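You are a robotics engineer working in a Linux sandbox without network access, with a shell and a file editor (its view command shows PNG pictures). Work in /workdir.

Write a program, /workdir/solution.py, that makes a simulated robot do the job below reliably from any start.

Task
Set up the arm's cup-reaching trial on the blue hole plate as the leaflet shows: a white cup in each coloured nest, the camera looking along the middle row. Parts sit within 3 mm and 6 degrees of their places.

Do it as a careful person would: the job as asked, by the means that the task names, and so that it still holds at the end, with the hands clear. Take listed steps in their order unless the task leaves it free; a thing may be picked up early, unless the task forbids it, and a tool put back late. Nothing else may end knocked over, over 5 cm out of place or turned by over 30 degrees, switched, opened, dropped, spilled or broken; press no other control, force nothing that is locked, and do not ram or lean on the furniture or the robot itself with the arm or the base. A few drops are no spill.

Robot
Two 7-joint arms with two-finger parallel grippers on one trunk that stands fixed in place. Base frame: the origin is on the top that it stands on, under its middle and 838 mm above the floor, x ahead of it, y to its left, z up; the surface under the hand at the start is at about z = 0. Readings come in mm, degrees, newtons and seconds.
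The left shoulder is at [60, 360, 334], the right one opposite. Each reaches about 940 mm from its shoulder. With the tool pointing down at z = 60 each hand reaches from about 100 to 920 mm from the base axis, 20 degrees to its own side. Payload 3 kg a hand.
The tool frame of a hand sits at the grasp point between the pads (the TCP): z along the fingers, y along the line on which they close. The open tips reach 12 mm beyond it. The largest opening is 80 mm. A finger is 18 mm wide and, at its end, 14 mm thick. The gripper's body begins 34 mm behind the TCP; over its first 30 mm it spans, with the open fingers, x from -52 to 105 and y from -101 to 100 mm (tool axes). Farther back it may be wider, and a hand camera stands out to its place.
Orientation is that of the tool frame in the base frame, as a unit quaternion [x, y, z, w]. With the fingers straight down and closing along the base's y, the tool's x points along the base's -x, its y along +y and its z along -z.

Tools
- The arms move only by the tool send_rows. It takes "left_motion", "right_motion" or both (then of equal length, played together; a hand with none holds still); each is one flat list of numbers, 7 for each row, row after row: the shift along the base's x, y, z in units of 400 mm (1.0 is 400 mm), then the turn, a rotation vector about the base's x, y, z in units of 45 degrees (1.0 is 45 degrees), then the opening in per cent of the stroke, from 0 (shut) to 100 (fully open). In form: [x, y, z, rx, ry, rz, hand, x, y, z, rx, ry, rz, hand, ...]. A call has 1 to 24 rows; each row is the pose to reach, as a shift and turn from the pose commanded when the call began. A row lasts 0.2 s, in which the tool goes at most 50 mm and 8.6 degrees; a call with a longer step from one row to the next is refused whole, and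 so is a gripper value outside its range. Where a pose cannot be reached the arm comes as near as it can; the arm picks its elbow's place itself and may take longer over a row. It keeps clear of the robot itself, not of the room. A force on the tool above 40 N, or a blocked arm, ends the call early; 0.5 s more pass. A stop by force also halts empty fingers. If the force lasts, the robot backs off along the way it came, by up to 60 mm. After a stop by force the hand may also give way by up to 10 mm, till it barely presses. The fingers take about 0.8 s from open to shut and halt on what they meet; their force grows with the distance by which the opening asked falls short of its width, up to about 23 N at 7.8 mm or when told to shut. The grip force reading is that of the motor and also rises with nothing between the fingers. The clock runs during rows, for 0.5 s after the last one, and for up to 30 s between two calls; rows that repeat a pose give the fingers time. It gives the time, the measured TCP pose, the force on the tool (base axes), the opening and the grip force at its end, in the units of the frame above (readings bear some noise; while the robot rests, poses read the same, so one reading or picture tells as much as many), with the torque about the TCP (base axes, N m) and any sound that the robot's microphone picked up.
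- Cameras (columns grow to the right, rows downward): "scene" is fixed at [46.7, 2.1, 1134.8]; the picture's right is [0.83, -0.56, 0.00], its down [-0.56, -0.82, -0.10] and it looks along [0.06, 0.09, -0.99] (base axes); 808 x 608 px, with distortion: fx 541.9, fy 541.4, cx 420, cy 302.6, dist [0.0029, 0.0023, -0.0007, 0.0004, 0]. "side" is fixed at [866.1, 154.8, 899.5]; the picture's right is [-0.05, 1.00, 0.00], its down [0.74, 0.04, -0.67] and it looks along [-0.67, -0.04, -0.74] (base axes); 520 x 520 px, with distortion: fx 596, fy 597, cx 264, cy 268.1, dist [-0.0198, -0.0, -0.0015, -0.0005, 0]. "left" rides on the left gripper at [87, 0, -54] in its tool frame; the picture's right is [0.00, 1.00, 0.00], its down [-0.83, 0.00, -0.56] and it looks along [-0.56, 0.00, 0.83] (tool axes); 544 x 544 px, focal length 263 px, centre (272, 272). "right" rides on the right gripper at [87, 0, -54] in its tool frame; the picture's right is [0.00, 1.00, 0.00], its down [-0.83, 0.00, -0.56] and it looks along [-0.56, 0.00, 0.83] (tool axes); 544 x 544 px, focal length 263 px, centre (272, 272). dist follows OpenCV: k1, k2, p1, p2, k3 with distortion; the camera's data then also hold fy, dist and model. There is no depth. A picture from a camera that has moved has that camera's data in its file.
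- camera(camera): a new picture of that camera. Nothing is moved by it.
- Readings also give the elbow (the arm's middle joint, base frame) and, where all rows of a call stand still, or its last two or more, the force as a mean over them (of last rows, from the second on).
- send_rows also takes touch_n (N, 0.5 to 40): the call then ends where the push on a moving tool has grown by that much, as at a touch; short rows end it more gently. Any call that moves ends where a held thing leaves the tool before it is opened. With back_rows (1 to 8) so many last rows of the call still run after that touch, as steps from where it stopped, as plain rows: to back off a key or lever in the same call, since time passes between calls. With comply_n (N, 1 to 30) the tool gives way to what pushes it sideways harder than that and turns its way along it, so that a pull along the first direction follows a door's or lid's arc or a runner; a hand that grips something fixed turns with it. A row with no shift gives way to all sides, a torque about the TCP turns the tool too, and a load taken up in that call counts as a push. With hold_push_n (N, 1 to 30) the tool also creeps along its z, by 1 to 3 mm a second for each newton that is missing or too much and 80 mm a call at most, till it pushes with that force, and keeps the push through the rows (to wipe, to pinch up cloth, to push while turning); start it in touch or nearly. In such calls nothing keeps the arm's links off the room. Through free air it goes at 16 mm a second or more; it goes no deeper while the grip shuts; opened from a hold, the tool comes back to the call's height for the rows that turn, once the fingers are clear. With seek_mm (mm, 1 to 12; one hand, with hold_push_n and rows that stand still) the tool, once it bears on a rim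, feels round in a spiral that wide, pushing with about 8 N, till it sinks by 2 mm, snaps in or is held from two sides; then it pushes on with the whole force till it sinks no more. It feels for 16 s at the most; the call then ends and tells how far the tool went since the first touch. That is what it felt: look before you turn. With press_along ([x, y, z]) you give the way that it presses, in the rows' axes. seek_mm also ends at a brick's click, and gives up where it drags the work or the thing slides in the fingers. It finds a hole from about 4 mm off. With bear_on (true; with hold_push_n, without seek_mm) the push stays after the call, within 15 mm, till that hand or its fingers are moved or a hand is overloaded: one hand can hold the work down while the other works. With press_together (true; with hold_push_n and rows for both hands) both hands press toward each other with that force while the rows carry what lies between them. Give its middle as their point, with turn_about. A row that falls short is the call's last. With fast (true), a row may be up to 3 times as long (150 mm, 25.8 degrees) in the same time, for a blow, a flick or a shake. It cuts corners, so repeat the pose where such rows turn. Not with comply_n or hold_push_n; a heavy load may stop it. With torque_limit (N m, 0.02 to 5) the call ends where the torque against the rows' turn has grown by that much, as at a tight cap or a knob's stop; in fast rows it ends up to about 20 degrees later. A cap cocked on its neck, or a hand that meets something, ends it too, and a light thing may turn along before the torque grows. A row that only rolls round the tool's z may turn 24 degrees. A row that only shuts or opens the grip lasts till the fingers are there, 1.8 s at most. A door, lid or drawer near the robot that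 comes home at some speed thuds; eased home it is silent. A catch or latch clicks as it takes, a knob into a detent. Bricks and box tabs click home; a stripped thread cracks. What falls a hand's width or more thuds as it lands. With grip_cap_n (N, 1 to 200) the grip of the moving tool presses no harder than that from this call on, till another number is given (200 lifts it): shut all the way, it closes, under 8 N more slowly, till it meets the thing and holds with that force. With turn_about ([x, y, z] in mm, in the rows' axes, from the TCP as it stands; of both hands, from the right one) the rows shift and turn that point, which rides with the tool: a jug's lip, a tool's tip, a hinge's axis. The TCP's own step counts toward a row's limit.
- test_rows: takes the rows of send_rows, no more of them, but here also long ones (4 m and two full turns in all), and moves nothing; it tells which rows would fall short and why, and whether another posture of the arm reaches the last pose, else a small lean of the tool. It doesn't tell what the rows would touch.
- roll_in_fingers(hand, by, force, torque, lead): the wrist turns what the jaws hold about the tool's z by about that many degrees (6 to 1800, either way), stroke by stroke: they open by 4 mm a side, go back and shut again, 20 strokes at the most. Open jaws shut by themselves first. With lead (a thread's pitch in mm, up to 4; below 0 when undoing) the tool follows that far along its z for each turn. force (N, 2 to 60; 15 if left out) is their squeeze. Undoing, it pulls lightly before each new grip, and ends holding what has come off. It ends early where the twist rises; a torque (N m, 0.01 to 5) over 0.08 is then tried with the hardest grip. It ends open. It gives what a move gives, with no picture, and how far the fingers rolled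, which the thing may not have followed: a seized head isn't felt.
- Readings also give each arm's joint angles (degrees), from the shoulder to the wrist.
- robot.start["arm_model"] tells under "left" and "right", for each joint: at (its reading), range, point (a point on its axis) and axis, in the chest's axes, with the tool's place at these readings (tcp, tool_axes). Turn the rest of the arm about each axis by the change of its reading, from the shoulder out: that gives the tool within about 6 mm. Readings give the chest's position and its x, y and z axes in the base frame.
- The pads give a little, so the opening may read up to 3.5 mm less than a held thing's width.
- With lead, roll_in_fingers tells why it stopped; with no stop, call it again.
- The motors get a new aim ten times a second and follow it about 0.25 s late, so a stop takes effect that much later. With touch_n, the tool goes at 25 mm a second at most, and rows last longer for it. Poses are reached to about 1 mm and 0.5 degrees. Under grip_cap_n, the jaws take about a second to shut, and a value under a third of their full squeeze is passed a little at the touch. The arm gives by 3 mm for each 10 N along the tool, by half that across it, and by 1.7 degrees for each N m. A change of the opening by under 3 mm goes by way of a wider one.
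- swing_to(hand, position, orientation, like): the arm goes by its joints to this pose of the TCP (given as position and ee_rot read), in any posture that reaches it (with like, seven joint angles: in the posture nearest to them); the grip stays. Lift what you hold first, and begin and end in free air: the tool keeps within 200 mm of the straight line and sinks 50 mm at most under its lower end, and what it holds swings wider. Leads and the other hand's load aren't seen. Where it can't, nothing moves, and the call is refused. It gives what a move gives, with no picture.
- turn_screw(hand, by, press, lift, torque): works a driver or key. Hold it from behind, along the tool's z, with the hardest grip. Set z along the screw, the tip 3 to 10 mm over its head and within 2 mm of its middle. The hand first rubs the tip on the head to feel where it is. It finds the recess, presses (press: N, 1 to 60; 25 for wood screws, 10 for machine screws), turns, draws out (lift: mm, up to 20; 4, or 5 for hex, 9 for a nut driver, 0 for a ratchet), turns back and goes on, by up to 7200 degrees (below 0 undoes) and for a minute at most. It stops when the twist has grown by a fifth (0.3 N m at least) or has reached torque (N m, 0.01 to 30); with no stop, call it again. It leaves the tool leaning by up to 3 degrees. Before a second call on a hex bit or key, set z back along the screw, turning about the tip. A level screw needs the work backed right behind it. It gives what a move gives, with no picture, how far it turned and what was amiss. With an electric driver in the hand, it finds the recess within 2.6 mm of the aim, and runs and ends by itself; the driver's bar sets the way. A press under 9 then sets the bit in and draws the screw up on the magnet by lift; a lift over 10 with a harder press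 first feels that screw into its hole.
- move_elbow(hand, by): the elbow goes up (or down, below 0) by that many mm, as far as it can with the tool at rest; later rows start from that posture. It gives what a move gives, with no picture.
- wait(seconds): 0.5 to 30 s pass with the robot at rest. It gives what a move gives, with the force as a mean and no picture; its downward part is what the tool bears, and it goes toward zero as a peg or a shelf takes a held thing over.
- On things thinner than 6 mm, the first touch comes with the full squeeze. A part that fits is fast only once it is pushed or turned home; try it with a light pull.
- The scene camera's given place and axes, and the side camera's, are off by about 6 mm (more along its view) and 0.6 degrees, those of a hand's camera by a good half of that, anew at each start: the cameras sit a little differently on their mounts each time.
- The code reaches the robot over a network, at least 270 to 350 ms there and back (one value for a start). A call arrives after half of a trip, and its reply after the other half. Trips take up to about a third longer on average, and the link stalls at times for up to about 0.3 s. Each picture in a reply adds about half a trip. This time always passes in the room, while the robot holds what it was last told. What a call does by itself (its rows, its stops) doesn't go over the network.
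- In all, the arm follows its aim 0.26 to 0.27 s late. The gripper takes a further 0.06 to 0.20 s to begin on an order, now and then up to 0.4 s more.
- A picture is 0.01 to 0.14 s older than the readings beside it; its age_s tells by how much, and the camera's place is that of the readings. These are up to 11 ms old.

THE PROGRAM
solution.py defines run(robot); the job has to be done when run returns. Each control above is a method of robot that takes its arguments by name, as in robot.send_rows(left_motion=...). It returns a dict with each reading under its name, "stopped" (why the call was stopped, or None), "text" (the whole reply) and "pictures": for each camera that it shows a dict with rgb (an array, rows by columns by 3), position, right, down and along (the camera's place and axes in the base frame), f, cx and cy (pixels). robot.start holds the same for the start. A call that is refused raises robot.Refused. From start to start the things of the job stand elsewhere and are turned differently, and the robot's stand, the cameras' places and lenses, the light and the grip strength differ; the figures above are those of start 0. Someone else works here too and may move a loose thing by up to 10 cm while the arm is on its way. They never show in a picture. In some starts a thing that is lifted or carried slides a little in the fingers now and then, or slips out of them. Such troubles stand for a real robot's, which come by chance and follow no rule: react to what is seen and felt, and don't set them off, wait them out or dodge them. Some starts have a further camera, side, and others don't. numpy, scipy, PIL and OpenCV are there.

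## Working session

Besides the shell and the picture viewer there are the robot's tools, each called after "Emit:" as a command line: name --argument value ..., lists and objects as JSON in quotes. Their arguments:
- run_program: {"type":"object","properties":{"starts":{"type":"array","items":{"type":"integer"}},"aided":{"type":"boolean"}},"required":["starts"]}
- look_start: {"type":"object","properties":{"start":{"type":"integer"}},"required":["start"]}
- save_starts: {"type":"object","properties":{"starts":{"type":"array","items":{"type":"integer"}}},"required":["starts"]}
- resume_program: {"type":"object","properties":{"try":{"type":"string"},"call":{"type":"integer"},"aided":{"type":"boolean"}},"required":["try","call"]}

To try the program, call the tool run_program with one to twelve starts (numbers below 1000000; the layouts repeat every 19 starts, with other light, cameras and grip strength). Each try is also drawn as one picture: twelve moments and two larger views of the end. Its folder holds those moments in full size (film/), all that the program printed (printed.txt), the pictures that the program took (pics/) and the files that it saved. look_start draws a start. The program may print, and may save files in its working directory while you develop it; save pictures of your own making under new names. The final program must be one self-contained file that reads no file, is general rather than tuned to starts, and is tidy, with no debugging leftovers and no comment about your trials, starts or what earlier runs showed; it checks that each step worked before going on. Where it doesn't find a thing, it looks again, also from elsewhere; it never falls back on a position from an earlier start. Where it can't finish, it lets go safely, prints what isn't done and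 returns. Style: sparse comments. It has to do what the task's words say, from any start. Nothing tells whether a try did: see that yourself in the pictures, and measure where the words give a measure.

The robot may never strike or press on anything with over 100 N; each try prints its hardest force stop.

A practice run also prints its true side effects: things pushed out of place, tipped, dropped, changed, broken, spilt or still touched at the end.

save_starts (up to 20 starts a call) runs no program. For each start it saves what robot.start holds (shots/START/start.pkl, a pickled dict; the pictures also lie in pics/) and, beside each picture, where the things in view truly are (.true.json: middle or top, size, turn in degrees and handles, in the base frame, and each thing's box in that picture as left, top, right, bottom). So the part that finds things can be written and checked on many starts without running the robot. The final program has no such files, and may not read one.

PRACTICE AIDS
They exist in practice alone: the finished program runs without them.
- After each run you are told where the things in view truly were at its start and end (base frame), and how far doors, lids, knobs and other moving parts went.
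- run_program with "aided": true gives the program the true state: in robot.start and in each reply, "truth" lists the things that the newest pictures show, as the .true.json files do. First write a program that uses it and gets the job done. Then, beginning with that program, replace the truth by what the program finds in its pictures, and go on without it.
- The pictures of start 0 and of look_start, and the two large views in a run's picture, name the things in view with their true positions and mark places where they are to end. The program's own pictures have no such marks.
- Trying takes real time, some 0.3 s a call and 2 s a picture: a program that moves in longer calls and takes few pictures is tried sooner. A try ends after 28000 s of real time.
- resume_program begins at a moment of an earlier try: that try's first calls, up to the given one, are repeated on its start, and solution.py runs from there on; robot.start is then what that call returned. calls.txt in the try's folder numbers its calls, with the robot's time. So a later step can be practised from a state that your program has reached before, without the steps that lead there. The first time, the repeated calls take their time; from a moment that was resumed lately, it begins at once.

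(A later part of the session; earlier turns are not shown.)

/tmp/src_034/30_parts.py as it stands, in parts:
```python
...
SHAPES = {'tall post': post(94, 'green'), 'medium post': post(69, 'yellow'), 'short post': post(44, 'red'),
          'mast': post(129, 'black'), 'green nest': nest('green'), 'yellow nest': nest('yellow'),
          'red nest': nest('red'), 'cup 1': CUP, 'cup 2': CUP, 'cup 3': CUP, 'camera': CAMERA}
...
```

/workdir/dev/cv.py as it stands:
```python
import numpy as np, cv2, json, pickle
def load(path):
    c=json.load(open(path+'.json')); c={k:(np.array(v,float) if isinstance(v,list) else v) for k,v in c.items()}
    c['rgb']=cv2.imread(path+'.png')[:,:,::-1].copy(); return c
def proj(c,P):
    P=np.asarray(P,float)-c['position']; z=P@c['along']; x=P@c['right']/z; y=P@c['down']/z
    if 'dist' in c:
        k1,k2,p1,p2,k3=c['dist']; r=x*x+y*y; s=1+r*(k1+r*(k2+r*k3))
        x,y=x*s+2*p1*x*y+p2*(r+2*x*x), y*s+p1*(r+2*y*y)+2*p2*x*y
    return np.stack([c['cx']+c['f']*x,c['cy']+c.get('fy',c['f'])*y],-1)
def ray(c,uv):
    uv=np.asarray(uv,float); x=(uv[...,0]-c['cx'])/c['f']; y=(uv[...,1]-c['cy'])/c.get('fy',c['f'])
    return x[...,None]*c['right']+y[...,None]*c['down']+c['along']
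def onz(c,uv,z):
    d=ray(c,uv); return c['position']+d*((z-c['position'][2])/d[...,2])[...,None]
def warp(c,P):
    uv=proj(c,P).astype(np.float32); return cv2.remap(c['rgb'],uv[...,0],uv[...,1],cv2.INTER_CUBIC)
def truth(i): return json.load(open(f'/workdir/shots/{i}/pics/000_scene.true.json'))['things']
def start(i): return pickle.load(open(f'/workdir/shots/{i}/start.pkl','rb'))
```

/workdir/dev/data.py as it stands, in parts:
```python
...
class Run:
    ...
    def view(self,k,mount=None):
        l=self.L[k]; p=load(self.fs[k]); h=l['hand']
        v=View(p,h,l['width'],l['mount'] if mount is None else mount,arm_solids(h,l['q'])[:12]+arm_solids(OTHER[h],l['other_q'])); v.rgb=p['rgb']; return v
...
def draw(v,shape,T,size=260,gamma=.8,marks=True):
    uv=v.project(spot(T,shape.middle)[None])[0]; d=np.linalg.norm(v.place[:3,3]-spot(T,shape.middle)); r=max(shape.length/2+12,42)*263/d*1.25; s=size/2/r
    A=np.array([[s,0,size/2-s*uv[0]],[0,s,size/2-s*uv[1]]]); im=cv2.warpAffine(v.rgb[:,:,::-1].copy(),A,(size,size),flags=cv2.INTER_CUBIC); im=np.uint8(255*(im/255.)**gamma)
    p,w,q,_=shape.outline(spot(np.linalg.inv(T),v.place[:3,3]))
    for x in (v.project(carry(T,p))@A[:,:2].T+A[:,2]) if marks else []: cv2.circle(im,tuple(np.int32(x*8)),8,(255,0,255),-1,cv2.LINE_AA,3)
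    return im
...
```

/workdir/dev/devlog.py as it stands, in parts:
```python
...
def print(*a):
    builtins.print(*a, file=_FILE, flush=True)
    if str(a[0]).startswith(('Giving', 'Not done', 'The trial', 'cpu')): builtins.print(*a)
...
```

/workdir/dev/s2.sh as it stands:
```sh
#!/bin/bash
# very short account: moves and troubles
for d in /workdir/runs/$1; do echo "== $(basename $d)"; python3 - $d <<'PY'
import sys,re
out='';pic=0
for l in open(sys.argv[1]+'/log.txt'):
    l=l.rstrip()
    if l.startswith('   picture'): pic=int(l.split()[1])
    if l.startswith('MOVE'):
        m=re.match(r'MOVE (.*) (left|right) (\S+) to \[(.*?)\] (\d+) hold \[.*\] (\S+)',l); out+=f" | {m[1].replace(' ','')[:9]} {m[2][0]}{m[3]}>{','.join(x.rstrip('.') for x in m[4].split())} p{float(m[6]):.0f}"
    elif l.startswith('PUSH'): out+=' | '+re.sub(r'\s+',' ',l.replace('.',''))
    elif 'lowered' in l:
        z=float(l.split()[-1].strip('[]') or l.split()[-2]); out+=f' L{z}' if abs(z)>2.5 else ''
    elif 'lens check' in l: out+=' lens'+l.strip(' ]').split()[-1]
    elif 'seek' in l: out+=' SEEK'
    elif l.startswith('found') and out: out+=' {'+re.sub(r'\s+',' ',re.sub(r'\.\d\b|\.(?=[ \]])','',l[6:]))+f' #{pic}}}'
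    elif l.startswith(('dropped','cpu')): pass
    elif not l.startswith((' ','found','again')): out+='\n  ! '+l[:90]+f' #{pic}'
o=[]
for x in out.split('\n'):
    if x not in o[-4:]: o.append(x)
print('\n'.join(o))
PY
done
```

Emit:
run_program --starts '[301,320,339,358]' --aided true

```text
start 301: the program ran to its end; ended at 632 s after 291 calls; force stops 0; side effects: none; picture: runs/036_start301/film.png
truly, at the start (base frame, mm): short post middle [263.0, -139.0, 22.0], turned 125.0 degrees; red cup nest middle [175.0, -117.0, 15.0], turned -129.0 degrees; white trial cup middle [104.0, 83.0, 25.0], turned -151.0 degrees; medium post middle [448.0, -277.0, 35.0], turned -162.0 degrees; yellow cup nest middle [409.0, 174.0, 14.0], turned 92.0 degrees; white trial cup middle [84.0, 209.0, 25.0], turned -65.0 degrees; tall post middle [450.0, -66.0, 13.0], turned 87.0 degrees; green cup nest middle [500.0, 305.0, 15.0], turned -116.0 degrees; white trial cup middle [382.0, 334.0, 25.0], turned -97.0 degrees; camera mast middle [415.0, -215.0, 69.0], turned -90.0 degrees; white trial camera middle [233.0, 311.0, 23.0], turned -8.0 degrees; leaflet middle [621.0, -49.0, 133.0], turned -98.0 degrees; camera lead middle [802.0, 521.0, 19.0]; cell camera head middle [877.0, 431.0, 123.0], turned to 0.0 degrees (shut -90.0, open 90.0); cell camera lens middle [898.0, 406.0, 132.0], turned to -0.1 degrees (shut -15.0, open 60.0); cell camera middle [876.0, 452.0, 87.0], turned -90.0 degrees
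truly, at the end (base frame, mm): short post middle [255.0, -45.0, 26.0], turned 93.0 degrees; red cup nest middle [255.0, -44.0, 49.0], turned -145.0 degrees; white trial cup middle [256.0, -43.0, 79.0], turned -136.0 degrees; medium post middle [365.0, 10.0, 39.0], turned -162.0 degrees; yellow cup nest middle [365.0, 10.0, 74.0], turned 124.0 degrees; white trial cup middle [367.0, -99.0, 129.0], turned -19.0 degrees; tall post middle [365.0, -100.0, 51.0], turned 4.0 degrees; green cup nest middle [365.0, -100.0, 99.0], turned -87.0 degrees; white trial cup middle [365.0, 11.0, 104.0], turned -142.0 degrees; camera mast middle [310.0, 120.0, 69.0], turned -76.0 degrees; white trial camera middle [310.0, 117.0, 158.0], turned -1.0 degrees
truly, parts that move: cell camera head turns from -90 (shut) to 90 (open) degrees: 0 at the start, 0 to 0 on the way, 0 at the end; cell camera lens turns from -15 (shut) to 60 (open) degrees: -0.1 at the start, -0.1 to -0.1 on the way, -0.1 at the end; tester lid clamp turns from 0 (shut) to 90 (open) degrees: 90 at the start, 90 to 90 on the way, 90 at the end; tester lid turns from 0 (shut) to 100 (open) degrees: -0 at the start, -0 to -0 on the way, -0 at the end; sprung pin bed slides from 0 (shut) to 1 (open) mm: -0 at the start, -0 to -0 on the way, -0 at the end
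The trial is set up.
cpu 89

start 320: the program ran to its end; ended at 624 s after 259 calls; force stops 0; side effects: none; picture: runs/036_start320/film.png
truly, at the start (base frame, mm): short post middle [263.0, -139.0, 22.0], turned 125.0 degrees; red cup nest middle [175.0, -117.0, 15.0], turned -129.0 degrees; white trial cup middle [104.0, 83.0, 25.0], turned -151.0 degrees; medium post middle [448.0, -277.0, 35.0], turned -162.0 degrees; yellow cup nest middle [409.0, 174.0, 14.0], turned 92.0 degrees; white trial cup middle [84.0, 209.0, 25.0], turned -65.0 degrees; tall post middle [450.0, -66.0, 13.0], turned 87.0 degrees; green cup nest middle [500.0, 305.0, 15.0], turned -116.0 degrees; white trial cup middle [382.0, 334.0, 25.0], turned -97.0 degrees; camera mast middle [415.0, -215.0, 69.0], turned -90.0 degrees; white trial camera middle [233.0, 311.0, 23.0], turned -8.0 degrees; leaflet middle [621.0, -49.0, 133.0], turned -98.0 degrees; cell camera head middle [877.0, 431.0, 123.0], turned to 0.0 degrees (shut -90.0, open 90.0); camera lead middle [802.0, 521.0, 19.0]; cell camera lens middle [898.0, 406.0, 132.0], turned to -0.1 degrees (shut -15.0, open 60.0); cell camera middle [876.0, 452.0, 87.0], turned -90.0 degrees
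truly, at the end (base frame, mm): short post middle [255.0, -45.0, 26.0], turned -176.0 degrees; red cup nest middle [254.0, -45.0, 49.0], turned -159.0 degrees; white trial cup middle [104.0, 83.0, 25.0], turned -151.0 degrees; medium post middle [365.0, 10.0, 39.0], turned -159.0 degrees; yellow cup nest middle [364.0, 4.0, 81.0], turned -25.0 degrees; white trial cup middle [84.0, 209.0, 25.0], turned -65.0 degrees; tall post middle [365.0, -100.0, 51.0], turned 4.0 degrees; green cup nest middle [500.0, 305.0, 15.0], turned -116.0 degrees; white trial cup middle [389.0, 352.0, 25.0], turned -101.0 degrees; camera mast middle [310.0, 120.0, 69.0], turned -34.0 degrees; white trial camera middle [233.0, 311.0, 23.0], turned -8.0 degrees
truly, parts that move: cell camera head turns from -90 (shut) to 90 (open) degrees: 0 at the start, 0 to 0 on the way, 0 at the end; cell camera lens turns from -15 (shut) to 60 (open) degrees: -0.1 at the start, -0.1 to -0.1 on the way, -0.1 at the end; tester lid clamp turns from 0 (shut) to 90 (open) degrees: 90 at the start, 90 to 90 on the way, 90 at the end; tester lid turns from 0 (shut) to 100 (open) degrees: -0 at the start, -0 to -0 on the way, -0 at the end; sprung pin bed slides from 0 (shut) to 1 (open) mm: -0 at the start, -0 to -0 on the way, -0 at the end
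Traceback (most recent call last):
  File "solution.py", line 1898, in run
    job.build()
    ~~~~~~~~~^^
  File "solution.py", line 1858, in build
    self.survey()
    ~~~~~~~~~~~^^
  File "solution.py", line 1520, in survey
    raise Stuck(f'I cannot find the {", ".join(lacking)}')
<run_path>.Stuck: I cannot find the medium post
Giving up: I cannot find the medium post.
Not done: medium post, yellow nest, green nest, camera, cup, cup, cup
cpu 168

start 339: the program ran to its end; ended at 665 s after 311 calls; force stops 0; side effects: none; picture: runs/036_start339/film.png
truly, at the start (base frame, mm): short post middle [263.0, -139.0, 22.0], turned 125.0 degrees; red cup nest middle [175.0, -117.0, 15.0], turned -129.0 degrees; white trial cup middle [104.0, 83.0, 25.0], turned -151.0 degrees; medium post middle [448.0, -277.0, 35.0], turned -162.0 degrees; yellow cup nest middle [409.0, 174.0, 14.0], turned 92.0 degrees; white trial cup middle [84.0, 209.0, 25.0], turned -65.0 degrees; tall post middle [450.0, -66.0, 13.0], turned 87.0 degrees; green cup nest middle [500.0, 304.0, 15.0], turned -116.0 degrees; white trial cup middle [382.0, 334.0, 25.0], turned -97.0 degrees; camera mast middle [415.0, -215.0, 69.0], turned -90.0 degrees; white trial camera middle [233.0, 311.0, 23.0], turned -8.0 degrees; leaflet middle [621.0, -49.0, 133.0], turned -98.0 degrees; cell camera head middle [877.0, 431.0, 123.0], turned to 0.0 degrees (shut -90.0, open 90.0)
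truly, at the end (base frame, mm): short post middle [255.0, -45.0, 26.0], turned 79.0 degrees; red cup nest middle [255.0, -46.0, 49.0], turned -145.0 degrees; white trial cup middle [254.0, -44.0, 79.0], turned -136.0 degrees; medium post middle [365.0, 10.0, 39.0], turned -160.0 degrees; yellow cup nest middle [365.0, 10.0, 74.0], turned 124.0 degrees; white trial cup middle [366.0, -100.0, 129.0], turned 11.0 degrees; tall post middle [365.0, -100.0, 51.0], turned 3.0 degrees; green cup nest middle [365.0, -100.0, 99.0], turned -87.0 degrees; white trial cup middle [365.0, 10.0, 104.0], turned -142.0 degrees; camera mast middle [310.0, 120.0, 69.0], turned -75.0 degrees; white trial camera middle [310.0, 117.0, 158.0], turned 0.0 degrees
truly, parts that move: cell camera head turns from -90 (shut) to 90 (open) degrees: 0 at the start, 0 to 0 on the way, 0 at the end; tester lid clamp turns from 0 (shut) to 90 (open) degrees: 90 at the start, 90 to 90 on the way, 90 at the end; cell camera lens turns from -15 (shut) to 60 (open) degrees: -0.1 at the start, -0.1 to -0.1 on the way, -0.1 at the end; tester lid turns from 0 (shut) to 100 (open) degrees: -0 at the start, -0 to -0 on the way, -0 at the end; sprung pin bed slides from 0 (shut) to 1 (open) mm: -0 at the start, -0 to -0 on the way, -0 at the end
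The trial is set up.
cpu 92

start 358: the program ran to its end; ended at 644 s after 310 calls; force stops 0; side effects: none; picture: runs/036_start358/film.png
truly, at the start (base frame, mm): short post middle [263.0, -139.0, 22.0], turned 125.0 degrees; red cup nest middle [175.0, -117.0, 15.0], turned -129.0 degrees; white trial cup middle [104.0, 83.0, 25.0], turned -151.0 degrees; medium post middle [448.0, -277.0, 35.0], turned -162.0 degrees; yellow cup nest middle [409.0, 174.0, 14.0], turned 92.0 degrees; white trial cup middle [84.0, 209.0, 25.0], turned -65.0 degrees; tall post middle [450.0, -66.0, 13.0], turned 87.0 degrees; green cup nest middle [500.0, 305.0, 15.0], turned -116.0 degrees; white trial cup middle [382.0, 334.0, 25.0], turned -97.0 degrees; camera mast middle [415.0, -215.0, 69.0], turned -90.0 degrees; white trial camera middle [233.0, 311.0, 23.0], turned -8.0 degrees; leaflet middle [621.0, -49.0, 133.0], turned -98.0 degrees; camera lead middle [802.0, 521.0, 19.0]; cell camera head middle [877.0, 431.0, 123.0], turned to 0.0 degrees (shut -90.0, open 90.0); cell camera lens middle [898.0, 406.0, 132.0], turned to -0.1 degrees (shut -15.0, open 60.0); cell camera middle [876.0, 452.0, 87.0], turned -90.0 degrees
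truly, at the end (base frame, mm): short post middle [255.0, -45.0, 26.0], turned 80.0 degrees; red cup nest middle [255.0, -44.0, 49.0], turned -175.0 degrees; white trial cup middle [255.0, -45.0, 79.0], turned -151.0 degrees; medium post middle [365.0, 10.0, 39.0], turned -161.0 degrees; yellow cup nest middle [365.0, 10.0, 74.0], turned -129.0 degrees; white trial cup middle [365.0, -100.0, 129.0], turned 10.0 degrees; tall post middle [365.0, -100.0, 51.0], turned 4.0 degrees; green cup nest middle [365.0, -100.0, 99.0], turned -131.0 degrees; white trial cup middle [365.0, 11.0, 104.0], turned -142.0 degrees; camera mast middle [310.0, 120.0, 69.0], turned -75.0 degrees; white trial camera middle [310.0, 118.0, 158.0], turned 0.0 degrees
truly, parts that move: cell camera head turns from -90 (shut) to 90 (open) degrees: 0 at the start, 0 to 0 on the way, 0 at the end; cell camera lens turns from -15 (shut) to 60 (open) degrees: -0.1 at the start, -0.1 to -0.1 on the way, -0.1 at the end; tester lid clamp turns from 0 (shut) to 90 (open) degrees: 90 at the start, 90 to 90 on the way, 90 at the end; tester lid turns from 0 (shut) to 100 (open) degrees: -0 at the start, -0 to -0 on the way, -0 at the end; sprung pin bed slides from 0 (shut) to 1 (open) mm: -0 at the start, -0 to -0 on the way, -0 at the end
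The trial is set up.
cpu 101
```

```bash
cd /workdir; cp /tmp/final_034.py solution.py; cat /tmp/simall.txt | cut -c1-200; cd dev; ./s2.sh '036*'; sed -n '/MOVE red nest/,$p' ../runs/036_start320/log.txt | grep -v swing | cut -c1-170 | head -120
```

```text
0 ok 338s cpu 23 tp:l3.2 mp:l2.3*90 mp:l6.4 sp:l1.5 mm:l1.2 rn:r3.5 yn:r3.7 gn:r3.2 cc:r2.6 cc:r1.0 c2:r0.9 c3:r1.1 c1:l1.8 []
1 ok 295s cpu 27 tp:l1.5 mp:l0.9 sp:l1.8 mm:l1.3 rn:l2.3 yn:l3.3 gn:l2.5 cc:r3.3 c3:r1.1 c2:r1.4 c1:r1.6 []
2 ok 282s cpu 25 tp:l0.9 mp:l0.4 sp:l2.0 mm:l1.1 rn:r2.5 yn:r2.7 gn:r2.3 cc:r1.3 c3:r2.5 c2:r1.4 c1:r1.5 []
3 ok 332s cpu 52 tp:l1.8 mp:r4.5 sp:l3.9 mm:l2.5 yn:l6.1 rn:r2.9 gn:l3.3 cc:r4.1 c2:r1.5 c3:r2.3 c1:r1.7 []
4 ok 291s cpu 51 tp:l6.6 mp:l0.9 sp:l1.2 mm:l1.2 rn:l2.7 yn:l2.0 gn:l4.1 cc:l1.7 c2:l1.5 c3:l1.6 c1:l1.8 []
5 ok 308s cpu 22 tp:l1.9 mp:l0.9 sp:l1.4 mm:l1.2 rn:r5.2 yn:r1.6 gn:l2.5 cc:l3.0 c2:l1.2 c3:r2.7 c1:r1.7 []
6 ok 295s cpu 23 tp:r2.0 mp:l4.1 sp:l1.1 mm:l1.2 rn:l2.6 yn:l1.8 gn:r3.4 cc:r2.1 c3:r1.4 c1:r1.5 c2:r1.3 []
7 ok 320s cpu 27 tp:l1.0 mp:l1.1 sp:l1.4 mm:l1.2 rn:l2.0 yn:l1.6 gn:l2.4 cc:l5.0 cc:l1.7 c3:r2.8 c2:r1.7 c1:r1.6 []
8 ok 305s cpu 24 tp:l1.1 mp:l0.6 sp:l1.9 mm:l1.2 rn:r5.3 yn:l2.2 gn:l2.4 cc:l5.6 cc:l2.1 c3:l1.3 c1:l0.7 c2:l1.2 []
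9 ok 292s cpu 27 tp:l0.9 mp:l0.4 sp:l1.7 mm:l1.2 rn:l1.4 yn:r5.3 gn:r2.9 cc:r3.4 c2:r0.9 c1:r1.5 c3:r1.9 []
10 ok 348s cpu 30 tp:l1.7*90 tp:l6.1 mp:l1.6 sp:l3.0*90 sp:r7.1 mm:r1.4 rn:r2.9 yn:r1.5 gn:l2.3 cc:l1.9 c2:l1.3 c1:l1.5 c3:r2.9 []
11 ok 311s cpu 32 tp:l0.8 mp:l0.9 sp:l1.2 mm:l1.2 rn:l1.4 yn:l3.1 gn:r2.8 cc:r6.2 cc:r0.8 c2:r1.2 c3:r1.8 c1:r1.7 []
12 ok 298s cpu 24 tp:l0.9 mp:r5.2 sp:l2.7 mm:l1.3 rn:l1.4 yn:r3.4 gn:r3.0 cc:r2.4 c2:r0.9 c1:r1.5 c3:r1.5 []
13 ok 333s cpu 63 tp:l2.9*90 tp:l6.1 mp:l1.0 sp:l7.0 mm:l1.1 rn:r4.4 yn:r1.6 gn:l2.3 cc:l2.2 c3:l5.9 c1:l1.1 c2:r3.0 []
14 ok 290s cpu 30 tp:l1.4 mp:l0.4 sp:l1.1 mm:l1.2 rn:l1.4 yn:r3.0 gn:l2.5 cc:r3.2 c3:r2.7 c2:r1.5 c1:r1.7 []
15 ok 320s cpu 25 tp:l0.9 mp:l4.4 sp:l1.7 mm:l1.3 rn:l1.4 yn:l2.7 gn:r2.5 cc:l7.5 cc:r1.8 c1:r1.2 c2:r1.1 c3:r1.9 []
16 ok 397s cpu 52 tp:l1.8*90 tp:l5.8 mp:l1.0 sp:l1.6 mm:l1.2 rn:l1.5 yn:l2.4 gn:l1.6 PUSH-cc:r[62.  0.]z45l30 cc:r5.0*93 cc:r5.1 cc:r1.6 c2:r1.3 c1:r1.4 c3:r2.0 []
17 ok 284s cpu 24 tp:l1.0 mp:l0.8 sp:l1.6 mm:l1.2 rn:l1.5 yn:l2.0 gn:l1.8 cc:l7.5 c2:r2.2 c3:r1.8 c1:r1.6 []
18 ok 288s cpu 19 tp:l1.1 mp:l3.3 sp:l2.0 mm:l1.4 rn:l2.3 yn:r2.9 gn:r1.4 cc:r1.9 c2:r1.8 c1:l1.8 c3:l4.6 []
== 036_start301
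 | tallpost l2.1>263,25,31 p90 | tallpost l5.8>365,-99,4 p40 | mediumpos l1.0>365,11,4 p0 | shortpost l1.6>255,-44,4 p0 | mast l1.2>310,121,4 p0 | rednest l1.5>255,-44,34 p0 | yellownes l2.5>365,11,59 p30 | greennest l1.5>365,-99,84 p10 | PUSH camera right [198 308 46] [62 0 0] 300 | camera r7.4>348,-374,25 p110 | camera r5.2>310,121,119 p60 lens-133.5 | camera l2.6>310,121,119 p10 lens-1.51 | cup1 r2.0>255,-44,54 p10 | cup2 r1.4>365,11,79 p0 | cup3 r2.0>365,-99,104 p20
  ! The trial is set up. #71
== 036_start320
 | tallpost l1.8>263,25,31 p90 | tallpost l5.8>365,-100,4 p40 | mediumpos l1.0>365,10,4 p0 | shortpost l1.6>255,-45,4 p0 | mast l1.2>309,120,4 p0
  ! the mast slipped out #21 {mast 0.64 [398 306 12] 91 #30} | mast l3.1>245,-290,13 p90 | mast l4.5>309,120,4 p60 | rednest l1.6>255,-45,34 p0 | yellownes l1.4>365,10,59 p10 SEEK L7.9
  ! not where expected: yellow nest #42 {yellow nest 0.36 [364 4 74] 21 #60} {yellow nest 0.35 [364 3 75] 22 #69} {yellow nest 0.36 [363 3 76 ] 18 #78}
  ! Giving up: I cannot find the medium post. #78
  ! Not done: medium post, yellow nest, green nest, camera, cup, cup, cup #78
== 036_start339
 | tallpost l2.1>263,25,31 p90 | tallpost l5.8>365,-100,4 p40 | mediumpos l1.0>365,10,4 p0 SEEK | shortpost l1.6>255,-45,4 p10 | mast l1.1>310,120,4 p0 | rednest l1.5>255,-45,34 p10 | yellownes l2.5>365,10,59 p30 | greennest l1.5>365,-100,84 p10 | PUSH camera right [197 307 45] [62 0 0] 300 | camera r6.0>348,-375,24 p90 | camera r5.8>310,120,119 p70
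  ! the right arm took another posture #46 lens166. | camera r1.8>310,120,119 p0 lens0.52 | cup1 r1.3>255,-45,54 p10 | cup2 r1.4>365,10,79 p0 | cup3 r2.0>365,-100,104 p20
  ! The trial is set up. #71
== 036_start358
 | tallpost l2.1>263,25,31 p90 | tallpost l5.8>365,-100,4 p40 | mediumpos l1.0>365,10,4 p0 | shortpost l1.6>255,-45,4 p10 | mast l1.1>310,120,4 p0 | rednest l1.4>255,-45,34 p10
  ! not where expected: red nest #24 {red nest 0.77 [175 -20 14] 0 #33} | rednest r1.6>255,-45,34 p10 | yellownes r2.9>365,10,59 p30 | greennest r1.8>365,-100,84 p10 | PUSH camera right [197 308 46] [62 0 0] 300 | camera r8.7>348,-375,24 p110 | camera r5.1>310,120,119 p60 lens-137.5 | camera l2.7>310,120,119 p10 lens0.51 | cup1 r2.2>255,-45,54 p10 | cup2 r1.4>365,10,79 p0 | cup3 r2.0>365,-100,104 p20
  ! The trial is set up. #81
MOVE red nest left 1.6 to [255. -45.  34.] 24 hold [ 0.  0. 22.] 0.0 open 66
  315s left rows  at [ 173.8 -117.1   91.4] off [-0.2  0.3 -0.1] 0.1 w 66.3 F [0.1, 0.0, -0.1] 
   picture 37 [309.54  10.36   0.  ] [4.3 1.5 7.7]
   track red nest 0.66 [0.4 0.2 0. ] <--
  320s left rows touch at [ 173.8 -117.5   22.5] off [-0.6 -0.3  1. ] 0.1 w 66.3 F [-0.3, 0.0, -0.6] 
  322s left rows grip_ at [ 173.8 -117.6   22.7] off [-0.6 -0.4  1.2] 0.1 w 50.7 F [0.4, 0.3, 0.4] 
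  324s left rows  at [ 176.2 -118.3   82.4] off [ 1.8 -1.1  0.9] 0.1 w 50.7 F [-0.4, -0.2, 0.4] 
   picture 38 [309.54  10.36   0.  ] [4.3 1.5 7.7]
   in hand 0.58 0.58 [0. 0. 0.] [0. 0. 0.]
  330s left rows touch at [254.  -45.   73.9] off [-0.  -0.  -0.8] 0.4 w 50.7 F [-0.2, -0.4, -0.6] 
  331s left rows touch at [253.8 -45.   75.3] off [-0.2 -0.  -0.2] 0.4 w 50.7 F [0.0, 0.2, -0.3] 
  334s left rows hold_ press at [254.  -45.5  56.6] off [ -0.   -0.5 -18.9] 0.3 w 50.7 F [0.0, 2.5, 7.8] 
   lowered [-0.  -0.5 -0.1]
  336s left rows grip_ at [253.8 -45.4  56.5] off [-0.2  0.1 -0.1] 0.1 w 79.8 F [0.1, 0.0, 1.1] 
  338s left rows  at [254.4 -45.2 124.1] off [ 0.4  0.4 -2.4] 0.2 w 79.8 F [-0.4, -0.7, 0.8] 
   picture 39 [309.54  10.36   0.  ] [4.3 1.5 7.7]
   track red nest 0.63 [-0.7 -0.   0. ] <--
MOVE yellow nest left 1.4 to [365.  10.  59.] 24 hold [ 0.  0. 22.] 10.0 open 66
  346s left rows  at [437.3 175.6  90. ] off [-0.  -0.2 -0.4] 0.3 w 65.7 F [0.1, 0.5, 0.7] 
   picture 40 [309.54  10.36   0.  ] [4.3 1.5 7.7]
   track yellow nest 0.42 [1.2 0.4 0. ] <--
  350s left rows touch at [437.9 188.4  19.7] off [-0.2  0.  -1.8] 0.3 w 65.7 F [1.2, 0.5, 0.5] 
  352s left rows touch at [439.3 188.1  22.1] off [ 1.1 -0.2 -1.2] 0.3 w 65.7 F [-0.1, 0.5, -1.1] 
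  353s left rows grip_ at [439.1 188.2  22.4] off [ 0.9 -0.1 -0.9] 0.3 w 51.4 F [-0.1, 0.2, 0.3] 
  355s left rows  at [438.4 187.8  81.8] off [ 0.3 -0.6  0.3] 0.2 w 51.4 F [1.3, -0.5, -0.5] 
   picture 41 [309.54  10.35   0.  ] [4.3 1.5 7.7]
   in hand 0.13 0.18 [0. 0. 0.] [0. 0. 0.]
  364s left rows touch at [365.   11.1 100.5] off [0.6 0.9 1.1] 0.4 w 51.6 F [0.7, -0.2, 0.7] 
  365s left rows touch at [363.5   9.7  99.2] off [-0.3  0.3  0.9] 0.5 w 51.6 F [-0.3, 0.9, -0.4] 
  366s left rows touch at [364.7   9.6  99.3] off [ 0.  -0.3  0.8] 0.4 w 51.6 F [-0.2, -0.2, -0.2] 
  369s left rows hold_ press at [365.2   9.1  94.7] off [ 0.5 -0.8 -3.8] 0.5 w 51.0 F [-0.1, 2.0, 7.7] 
  373s left rows hold_ seek_ press at [364.3   4.2  89.3] off [-0.4 -5.7 -9.2] 0.3 w 51.0 F [-0.6, -1.8, 2.0] stopped in row 4 (left hand): it sank and bears again, or is
   lowered [-0.1 -6.   7.9]
  374s left rows grip_ at [364.3   4.2  89.3] off [0. 0. 0.] 0.0 w 80.0 F [0.4, -0.3, -0.4] 
  376s left rows  at [353.6  -5.3 158.9] off [-1.6 -0.9  0.7] 0.1 w 80.0 F [0.1, -0.2, 0.2] 
   picture 42 [309.53  10.36   0.  ] [4.3 1.5 7.7]
   track red nest 0.65 [-1.  -0.2  0. ] 
   track yellow nest 0.19 [ 0.4 -3.   0. ] <--
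not where expected: yellow nest
  379s left rows  at [352.8  -5.1 203.6] off [-0.8  0.2 -0.3] 0.2 w 80.0 F [0.6, 0.2, 0.3] 
   picture 43 [309.53  10.36   0.  ] [4.3 1.5 7.7]
   picture 44 [309.53  10.36   0.  ] [4.3 1.5 7.7]
   picture 45 [309.53  10.36   0.  ] [4.3 1.5 7.7]
   picture 46 [309.53  10.36   0.  ] [4.3 1.5 7.7]
   picture 47 [309.54  10.36   0.  ] [4.3 1.5 7.7]
   picture 48 [309.53  10.36   0.  ] [-0.   0.2 -1.9]
   picture 49 [309.53  10.36   0.  ] [ 0.1  0.2 -1.8]
   picture 50 [309.53  10.36   0.  ] [ 0.3  0.2 -1.8]
   picture 51 [309.54  10.35   0.  ] [ 0.6 -0.  -1.6]
again camera 0.6 [ 0.3 -0.1  0.1] [-0. -0. -0.]
again cup 3 0.6 [ 0.4  0.4 -0. ] [-0. -0.  0.]
again cup 2 0.65 [0.1 0.6 0. ] [-0.  0. -0.]
again cup 1 0.68 [2.  4.1 0. ] [-0. -0. -0.]
again red nest 0.73 [-0.4  0.1  0. ] [ 0. -0. -0.]
again green nest 0.72 [-0.6 -0.2  0. ] [ 0. -0.  0.]
again mast 0.62 [0.1 0.5 0. ] [0. 0. 0.]
again medium post 0.17 [-0.1  0.2  0. ] [-0. -0. -0.]
again tall post 0.55 [-0.   0.3  0. ] [-0. -0. -0.]
   picture 52 [309.54  10.34   0.  ] [-0.3  0.1 -1.8]
   picture 53 [309.54  10.34   0.  ] [-0.4  0.2 -1.8]
   picture 54 [309.54  10.34   0.  ] [-0.2  0.1 -1.7]
   picture 55 [309.54  10.33   0.  ] [-0.1 -0.1 -1.7]
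   picture 56 [309.54  10.33   0.  ] [4.3 1.5 7.7]
   picture 57 [309.54  10.33   0.  ] [4.3 1.5 7.7]
   picture 58 [309.54  10.33   0.  ] [4.3 1.5 7.7]
   picture 59 [309.54  10.33   0.  ] [4.3 1.5 7.7]
   picture 60 [309.55  10.34   0.  ] [4.3 1.5 7.7]
again camera 0.62 [ 0.3 -0.1  0.1] [0. 0. 0.]
again cup 3 0.62 [0.3 0.2 0. ] [0. 0. 0.]
again cup 2 0.66 [0.1 0.4 0. ] [ 0. -0. -0.]
again cup 1 0.69 [ 0.1 -0.   0. ] [-0.  0. -0.]
again red nest 0.73 [-0.5 -0.  -0. ] [ 0. -0. -0.]
again green nest 0.72 [-0.4 -0.2  0. ] [ 0. -0.  0.]
again mast 0.64 [ 0.2  0.4 -0. ] [-0. -0.  0.]
again tall post 0.57 [0.1 0.1 0. ] [-0. -0. -0.]
found yellow nest 0.36 [364.    4.5  74.7] 21.0
   picture 61 [309.55  10.33   0.  ] [4.3 1.5 7.7]
   picture 62 [309.55  10.33   0.  ] [4.3 1.5 7.7]
   picture 63 [309.55  10.33   0.  ] [4.3 1.5 7.7]
   picture 64 [309.55  10.33   0.  ] [4.3 1.5 7.7]
   picture 65 [309.56  10.33   0.  ] [4.3 1.5 7.7]
   picture 66 [309.56  10.33   0.  ] [-0.4 -0.  -1.7]
   picture 67 [309.56  10.33   0.  ] [-0.4 -0.  -1.7]
   picture 68 [309.56  10.32   0.  ] [-0.2  0.  -1.7]
   picture 69 [309.56  10.32   0.  ] [ 0.1 -0.2 -1.6]
again camera 0.63 [ 0.4 -0.1  0. ] [ 0. -0.  0.]
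again cup 3 0.6 [0.5 0.2 0. ] [0. 0. 0.]
again cup 2 0.65 [ 0.1  0.4 -0. ] [-0.  0. -0.]
again cup 1 0.72 [ 0.3 -0.   0. ] [ 0.  0. -0.]
again red nest 0.73 [-0.4 -0.1 -0. ] [-0. -0.  0.]
again yellow nest 0.35 [ 0.6 -0.9  0.6] [-1. -4. -2.]
again green nest 0.72 [-0.2 -0.3  0. ] [ 0. -0.  0.]
again mast 0.66 [0.3 0.4 0. ] [ 0.  0. -0.]
again tall post 0.59 [0.2 0.  0. ] [-0.  0. -0.]
found yellow nest 0.35 [364.6   3.6  75.3] 22.0
   picture 70 [309.56  10.31   0.  ] [-0.1 -0.1 -1.6]
   picture 71 [309.56  10.31   0.  ] [-0.1 -0.1 -1.6]
   picture 72 [309.57  10.31   0.  ] [ 0.  -0.1 -1.6]
   picture 73 [309.57  10.3    0.  ] [ 0.1 -0.3 -1.5]
   picture 74 [309.57  10.3    0.  ] [4.3 1.5 7.7]
   picture 75 [309.57  10.3    0.  ] [4.3 1.5 7.7]
   picture 76 [309.57  10.3    0.  ] [4.3 1.5 7.7]
   picture 77 [309.57  10.3    0.  ] [4.3 1.5 7.7]
   picture 78 [309.57  10.31   0.  ] [4.3 1.5 7.7]
again camera 0.61 [ 0.4  0.  -0.1] [0. 0. 0.]
again cup 3 0.58 [ 0.5  0.3 -0. ] [ 0. -0. -0.]
again cup 2 0.66 [0.2 0.5 0. ] [-0. -0.  0.]
again cup 1 0.71 [0.3 0.  0. ] [-0. -0.  0.]
again red nest 0.73 [-0.5 -0.1  0. ] [0. 0. 0.]
again yellow nest 0.36 [-0.3  0.4 -0.9] [1. 3. 1.]
again green nest 0.74 [-0.3 -0.2  0. ] [ 0. -0. -0.]
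again mast 0.68 [0.3 0.4 0. ] [0. 0. 0.]
again tall post 0.59 [ 0.1 -0.  -0. ] [ 0. -0. -0.]
found yellow nest 0.36 [363.7   3.3  76. ] 18.0
Giving up: I cannot find the medium post.
Not done: medium post, yellow nest, green nest, camera, cup, cup, cup
cpu 168
```

```bash
cd /workdir/dev; export OMP_NUM_THREADS=1 OPENBLAS_NUM_THREADS=1; sed -n 40,70p data.py; cat mont.py; cat > z3.py <<'EOF'
from data import *
R=Run('036_start320')
ims=[]
for k in (40,41,42):
    v=R.view(k); ims.append(cv2.resize(v.rgb[:,:,::-1],(500,500)))
    print(k,[t for t in (R.L[k]['truth'] or []) if 'yellow' in str(t)])
T=R.L[61]['parts']['yellow nest']
row=[draw(R.view(k),SHAPES['yellow nest'],T,300,False) for k in (43,44,47,48,49)]
cv2.imwrite('/tmp/m.png',np.vstack([np.hstack(ims),np.hstack(row)]))
EOF
python3 z3.py; grep -n "again yellow\|found yellow" ../runs/036_start320/log.txt | head -3
```

```text
    p,w,q,_=shape.outline(spot(np.linalg.inv(T),v.place[:3,3]))
    for x in (v.project(carry(T,p))@A[:,:2].T+A[:,2]) if marks else []: cv2.circle(im,tuple(np.int32(x*8)),8,(255,0,255),-1,cv2.LINE_AA,3)
    return im
NAMES={'tall post':'tall post','medium post':'medium post','short post':'short post','camera mast':'mast','green cup nest':'green nest','yellow cup nest':'yellow nest','red cup nest':'red nest','white trial camera':'camera','white trial cup':'cup 1'}
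def true_of(l,name,near):
    c=[t for t in (l['truth'] or []) if SHAPES.get(NAMES.get(t['name'])) is SHAPES[name]]
    return min(c,key=lambda t:np.linalg.norm(np.array(t['centre'])-near)) if c else None
def mid(name,T): return spot(T,SHAPES[name].middle+((0,-3.3,0) if name=='camera' else 0))
import cv2,numpy as np,sys
def mont(files,cols,size,out):
    ims=[]
    for f in files:
        im=cv2.imread(f) if isinstance(f,str) else f
        s=min(size[0]/im.shape[1],size[1]/im.shape[0])
        im=cv2.resize(im,None,fx=s,fy=s,interpolation=cv2.INTER_AREA if s<1 else cv2.INTER_CUBIC)
        c=np.zeros((size[1],size[0],3),np.uint8); c[:im.shape[0],:im.shape[1]]=im[:size[1],:size[0]]
        if isinstance(f,str): cv2.putText(c,f[-32:],(3,14),0,.5,(0,255,255),1)
        ims.append(c)
    while len(ims)%cols: ims.append(np.zeros_like(ims[0]))
    cv2.imwrite(out,np.vstack([np.hstack(ims[i:i+cols]) for i in range(0,len(ims),cols)]))
if __name__=='__main__':
    mont(sys.argv[5:],int(sys.argv[2]),(int(sys.argv[3]),int(sys.argv[4])),sys.argv[1])
40 [{'name': 'yellow cup nest', 'centre': [435.0, 190.0, 14.0], 'size': [52.0, 52.0, 29.0], 'yaw': 18.0, 'tilt': 33, 'foot_top_z': [-17.0, 46.0]}]
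41 [{'name': 'yellow cup nest', 'centre': [365.0, 15.0, 134.0], 'size': [52.0, 52.0, 29.0], 'yaw': -29.0, 'tilt': 34, 'foot_top_z': [102.0, 166.0]}]
42 [{'name': 'yellow cup nest', 'centre': [364.0, 4.0, 81.0], 'size': [52.0, 52.0, 29.0], 'yaw': -25.0, 'tilt': 43, 'foot_top_z': [47.0, 115.0]}]
26:found yellow nest 0.65 [408.  174.   14.5] 35.0
160:again yellow nest 0.51 [28.9 13.9  0. ] [ 27. -21.   1.]
319:found yellow nest 0.36 [364.    4.5  74.7] 21.0
```

View /tmp/m.png

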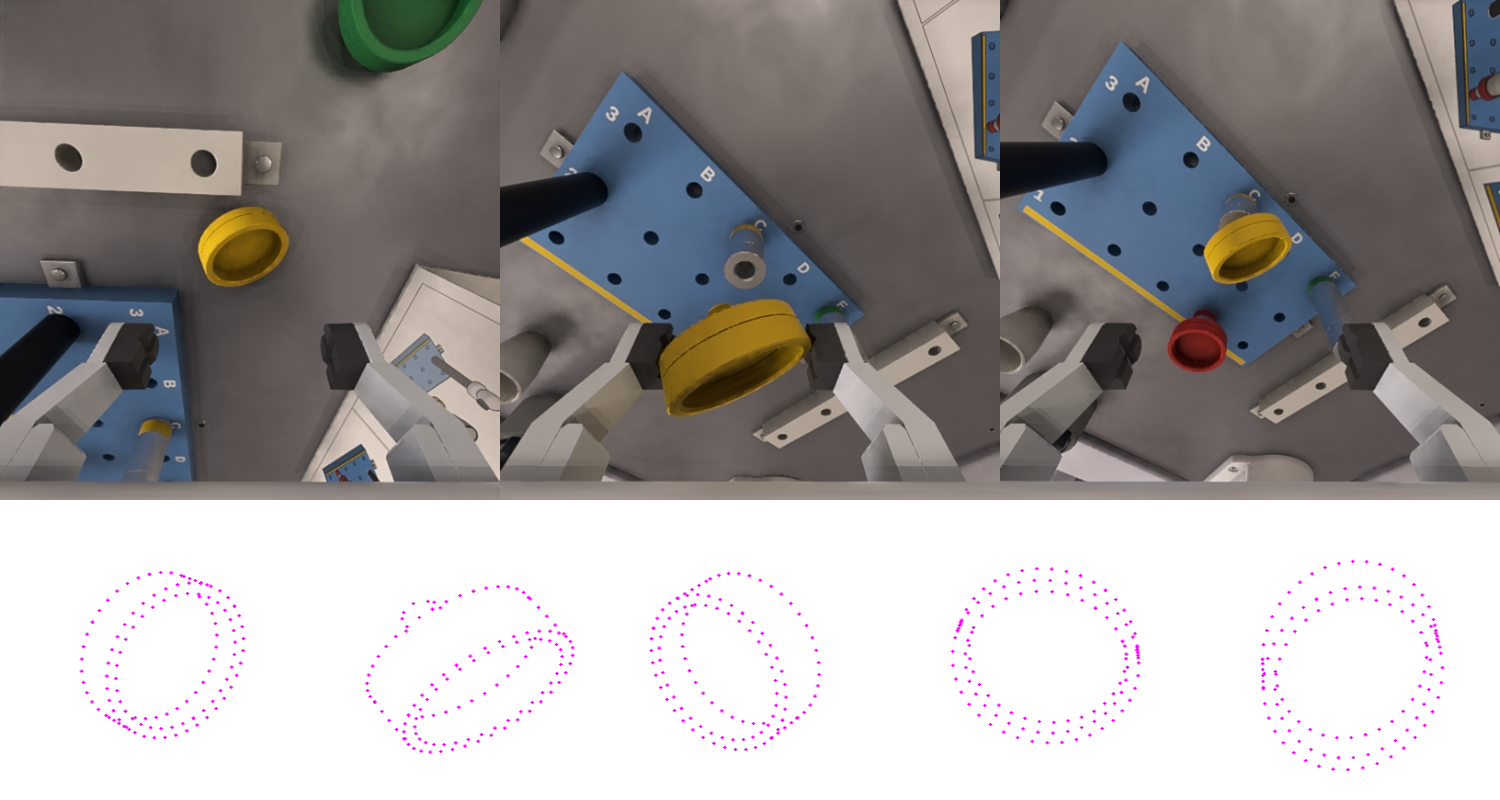

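```bash
cd /workdir; cat src/45_fit.py
```

```text
# ---------------------------------------------------------------- fitting shapes to pictures

FREE, FLAT = np.eye(6), np.eye(6)[[0, 1, 5]]


def in_plain_view(view, points, solids):
    eye, centre = view.place[:3, 3], points.mean(0)
    reach, spread = np.linalg.norm(eye - centre), np.linalg.norm(points - centre, axis=1).max()
    steps = np.r_[3:40:4, 40:reach - 40:10]
    line = centre + np.outer(steps, unit(eye - centre))
    near = [solid for solid in solids + view.robot_solids if distance([solid], line, spread + 9).min() < spread + 8]
    return distance(near, points[:, None] + unit(eye - points)[:, None] * steps[:, None], 1.).min(1) > -.5


def glimpses(shape, T, views, solids):
    """For each view, the shape's edge and surface points that nothing hides."""
    out = []
    for view in views:
        eye, middle = view.place[:3, 3], spot(T, shape.middle)
        if np.linalg.norm(eye - middle) > 600 + shape.radius or view.shows(T, shape.balls[:, :3]).mean() < .15:
            continue
        points, ways, painted, bare = shape.outline(spot(np.linalg.inv(T), eye))
        if len(points) > 5:
            seen = np.split(in_plain_view(view, carry(T, np.vstack([points, painted, bare])), solids),
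                            np.cumsum([len(points), len(painted)]))
            if seen[0].sum() > 5:
                out.append((view, view.weight(middle), points[seen[0]], ways[seen[0]], painted[seen[1]], bare[seen[2]]))
    return out


def edge_support(view, level, points, ways):
    uv = view.project(points)
    du, dv = np.moveaxis(view.project(points + ways) - uv, -1, 0)
    field = view.pixels(view.edges[level], uv)
    support = (field[..., 0] * (dv * dv - du * du) - 2 * field[..., 1] * du * dv) / (du * du + dv * dv + 1e-9)
    return support.sum(-1), field[..., 2].sum(-1)


def paint_support(view, paint, points):
    if not points.size:
        return np.zeros((2, len(points)))
    return view.sample(view.paints[paint], points).sum(-1), view.sample(view.open, points).sum(-1)


def verdict(tally):
    """How well a pose agrees with the pictures: 0.4 and more where the thing is, 0.2 and less elsewhere."""
    edges, edge_count, painted, painted_count, stained, bare_count = tally
    colour = np.minimum(1.3 * (painted + .6) / (painted_count + 1), 1) - stained / (bare_count + 1)
    return edges / (edge_count + 12) * (.2 + .8 * np.clip(colour, 0, 1))


def match(shape, seen, poses, level=0):
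    tally = np.zeros((6, len(poses)))
    for view, weight, points, ways, painted, bare in seen:
        turned = ways @ np.swapaxes(poses[:, :3, :3], 1, 2)
        tally += weight * np.array([*edge_support(view, level, carry(poses, points), turned),
                                    *paint_support(view, shape.paint, carry(poses, painted)),
                                    *paint_support(view, shape.paint, carry(poses, bare))])
    return verdict(tally)


def end_match(shape, seen, poses, level=0):
    """A match in which the edges that run round the part must agree too, as only they show a slide along it."""
    rings = [(view, weight, points[ways[:, 2] == 0], ways[ways[:, 2] == 0], *coats)
             for view, weight, points, ways, *coats in seen]
    return np.minimum(match(shape, seen, poses, level), match(shape, rings, poses, level))


def nudged(T, pivot, twists):
    """T shifted (mm) and turned about the pivot (degrees)."""
    return pose(pivot + twists[..., :3], Rot.from_rotvec(twists[..., 3:], degrees=True).as_matrix()) @ pose(-pivot) @ T


def refine(shape, T, views, solids, freedoms, levels=(2, 1, 0), trust=0., measure=match):
    """Climbs to the best match near T. Each row of `freedoms` is a twist the size of the doubt along it.

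    Straying from T by that much costs `trust`, which pins down what the pictures leave open.
    """
    rng, spread, score, strayed = np.random.default_rng(0), np.eye(len(freedoms)), 0., 0.
    for level in levels:
        seen = glimpses(shape, T, views, solids)
        pivot, mean = spot(T, shape.middle), np.zeros(len(freedoms))
        for _ in range(3 if level else 5):
            tries = rng.multivariate_normal(mean, spread, 25 * len(freedoms))
            tries[0] = mean
            scores = measure(shape, seen, nudged(T, pivot, tries @ freedoms), level)
            scores -= trust * ((strayed + tries) ** 2).sum(1)
            best = tries[np.argsort(-scores)[:4 * len(freedoms)]]
            spread = .8 * (best - mean).T @ (best - mean) / len(best) + .1 * spread
            mean, score = best.mean(0), scores.max()
        T, strayed = nudged(T, pivot, mean @ freedoms), strayed + mean
        spread += .02 * np.eye(len(freedoms))
    return T, score


def shift_and_lean(T, shift, lean):
    return np.vstack([shift * FREE[:3], lean * np.c_[np.zeros((2, 3)), T[:3, :2].T]])


def find_leaflet(views, plate):
    places = level_grid(np.arange(60, 400, 8), np.arange(-350, 350, 8), 0).reshape(-1, 3)
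    poses = (plate @ pose(places[:, None], turn(2, rad(np.arange(-45, 46, 3))))).reshape(-1, 4, 4)
    blue = np.concatenate([seen_share(views, 'blue', carry(some, LEAFLET.drawings)).mean(1)
                           for some in np.array_split(poses, 8)])
    poses = poses[np.argsort(-blue)[:600]]
    scores = match(LEAFLET, [(view, 1, *LEAFLET.outline(None)) for view in views], poses, 2)
    return max((refine(LEAFLET, T, views, [], FLAT * [[6], [6], [2]], (2, 1)) for T in poses[np.argsort(-scores)[:3]]),
               key=lambda fit: fit[1])


@functools.cache
def sketches(shape):
    """A few edge and surface points of the shape as seen from every tenth degree off its axis."""
    angles = rad(np.arange(.1, 181, 10))
    outlines = [shape.outline(eye) for eye in shape.middle + 350 * around(np.sin(angles), np.cos(angles), 0)]
    few = [[part[np.linspace(0, len(part) - 1, count).astype(int)] if len(part) else np.full((count, 3), 1e4)
            for part, count in zip(outline, (36, 36, 6, 6))] for outline in outlines]
    points, ways, painted, bare = (np.array(part) for part in zip(*few))
    return np.concatenate([ways] + [part - shape.middle for part in (points, painted, bare)], 1, dtype=np.float32)


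def rough_match(shape, poses, views):
    centres, axes, tally = np.float32(spot(poses, shape.middle)), poses[:, :3, 2], np.zeros((6, len(poses)))
    for view in views:
        sight = view.place[:3, 3] - centres
        reach = np.linalg.norm(sight, axis=1)
        within = np.flatnonzero((view.sample(view.open, centres[:, None])[:, 0] > 0) & (reach < 620))
        for k in np.array_split(within, 1 + len(within) // 3000) if len(within) else []:
            rise = (sight[k] * axes[k]).sum(1)
            toward = unit(sight[k] - rise[:, None] * axes[k])
            table = sketches(shape)[np.degrees(np.arccos(rise / (reach[k] + 1e-3)) / 10).round().astype(int)]
            table = table @ np.float32(np.stack([toward, np.cross(axes[k], toward), axes[k]], 1))
            points, painted, bare = np.split(table[:, 36:] + centres[k, None], (36, 42), 1)
            tally[:, k] += np.minimum(1, (330 / reach[k]) ** 2) * [
                *edge_support(view, 2, points, table[:, :36]), *paint_support(view, shape.paint, painted),
                *paint_support(view, shape.paint, bare)]
    return verdict(tally)


def likely_poses(shape, views, plate, seats, solids):
    """Resting poses all over the table that look most like the shape, best first."""
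    floor = carry(plate, level_grid(np.arange(-360, 400, 6), np.arange(-480, 500, 6), 0))
    floor = floor + DECK * UP * (distance(solids, floor + 10 * UP) < 0)[..., None]
    tinges = [cv2.dilate(view.paints[shape.paint], np.ones((9, 9))) for view in views]
    poses = [plate @ pose(ALL_HOLES - shape.peg * UP), np.array(seats)]
    for lean, height in shape.rests:
        anchors = floor + UP * (height + (shape.anchor - shape.middle[2]) * np.cos(rad(lean)))
        share = sum(view.sample(tinge, anchors) for view, tinge in zip(views, tinges)) / (
            sum(view.sample(view.open, anchors) for view in views) + .5)
        anchors = anchors[(share > .25) & (distance(solids, anchors) > 6)]
        if len(anchors) > 400 and lean % 180 and shape.paint == 'white':
            anchors = anchors[np.argsort(-rough_match(BLOB, pose(anchors - BLOB.middle), views))[:400]]
        headings = rad(np.arange(0, 360, 15) if lean % 180 else [0])
        resting = pose(anchors[:, None], turn(2, headings) @ turn(1, rad(lean))) @ pose(-shape.anchor * UP)
        poses.append(resting.reshape(-1, 4, 4))
    poses = np.concatenate(poses)
    poses = poses[distance(solids, carry(poses, np.outer([PEG + 5, shape.length - 5], UP))).min(1) > 3]
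    scores = rough_match(shape, poses, views)
    while len(poses) and scores.max() > 0:
        best = poses[scores.argmax()]
        yield best
        other = (np.linalg.norm(spot(poses - best, shape.middle), axis=1) > 16) | (poses[:, :3, 2] @ best[:3, 2] < .87)
        poses, scores = poses[other], scores[other]
```

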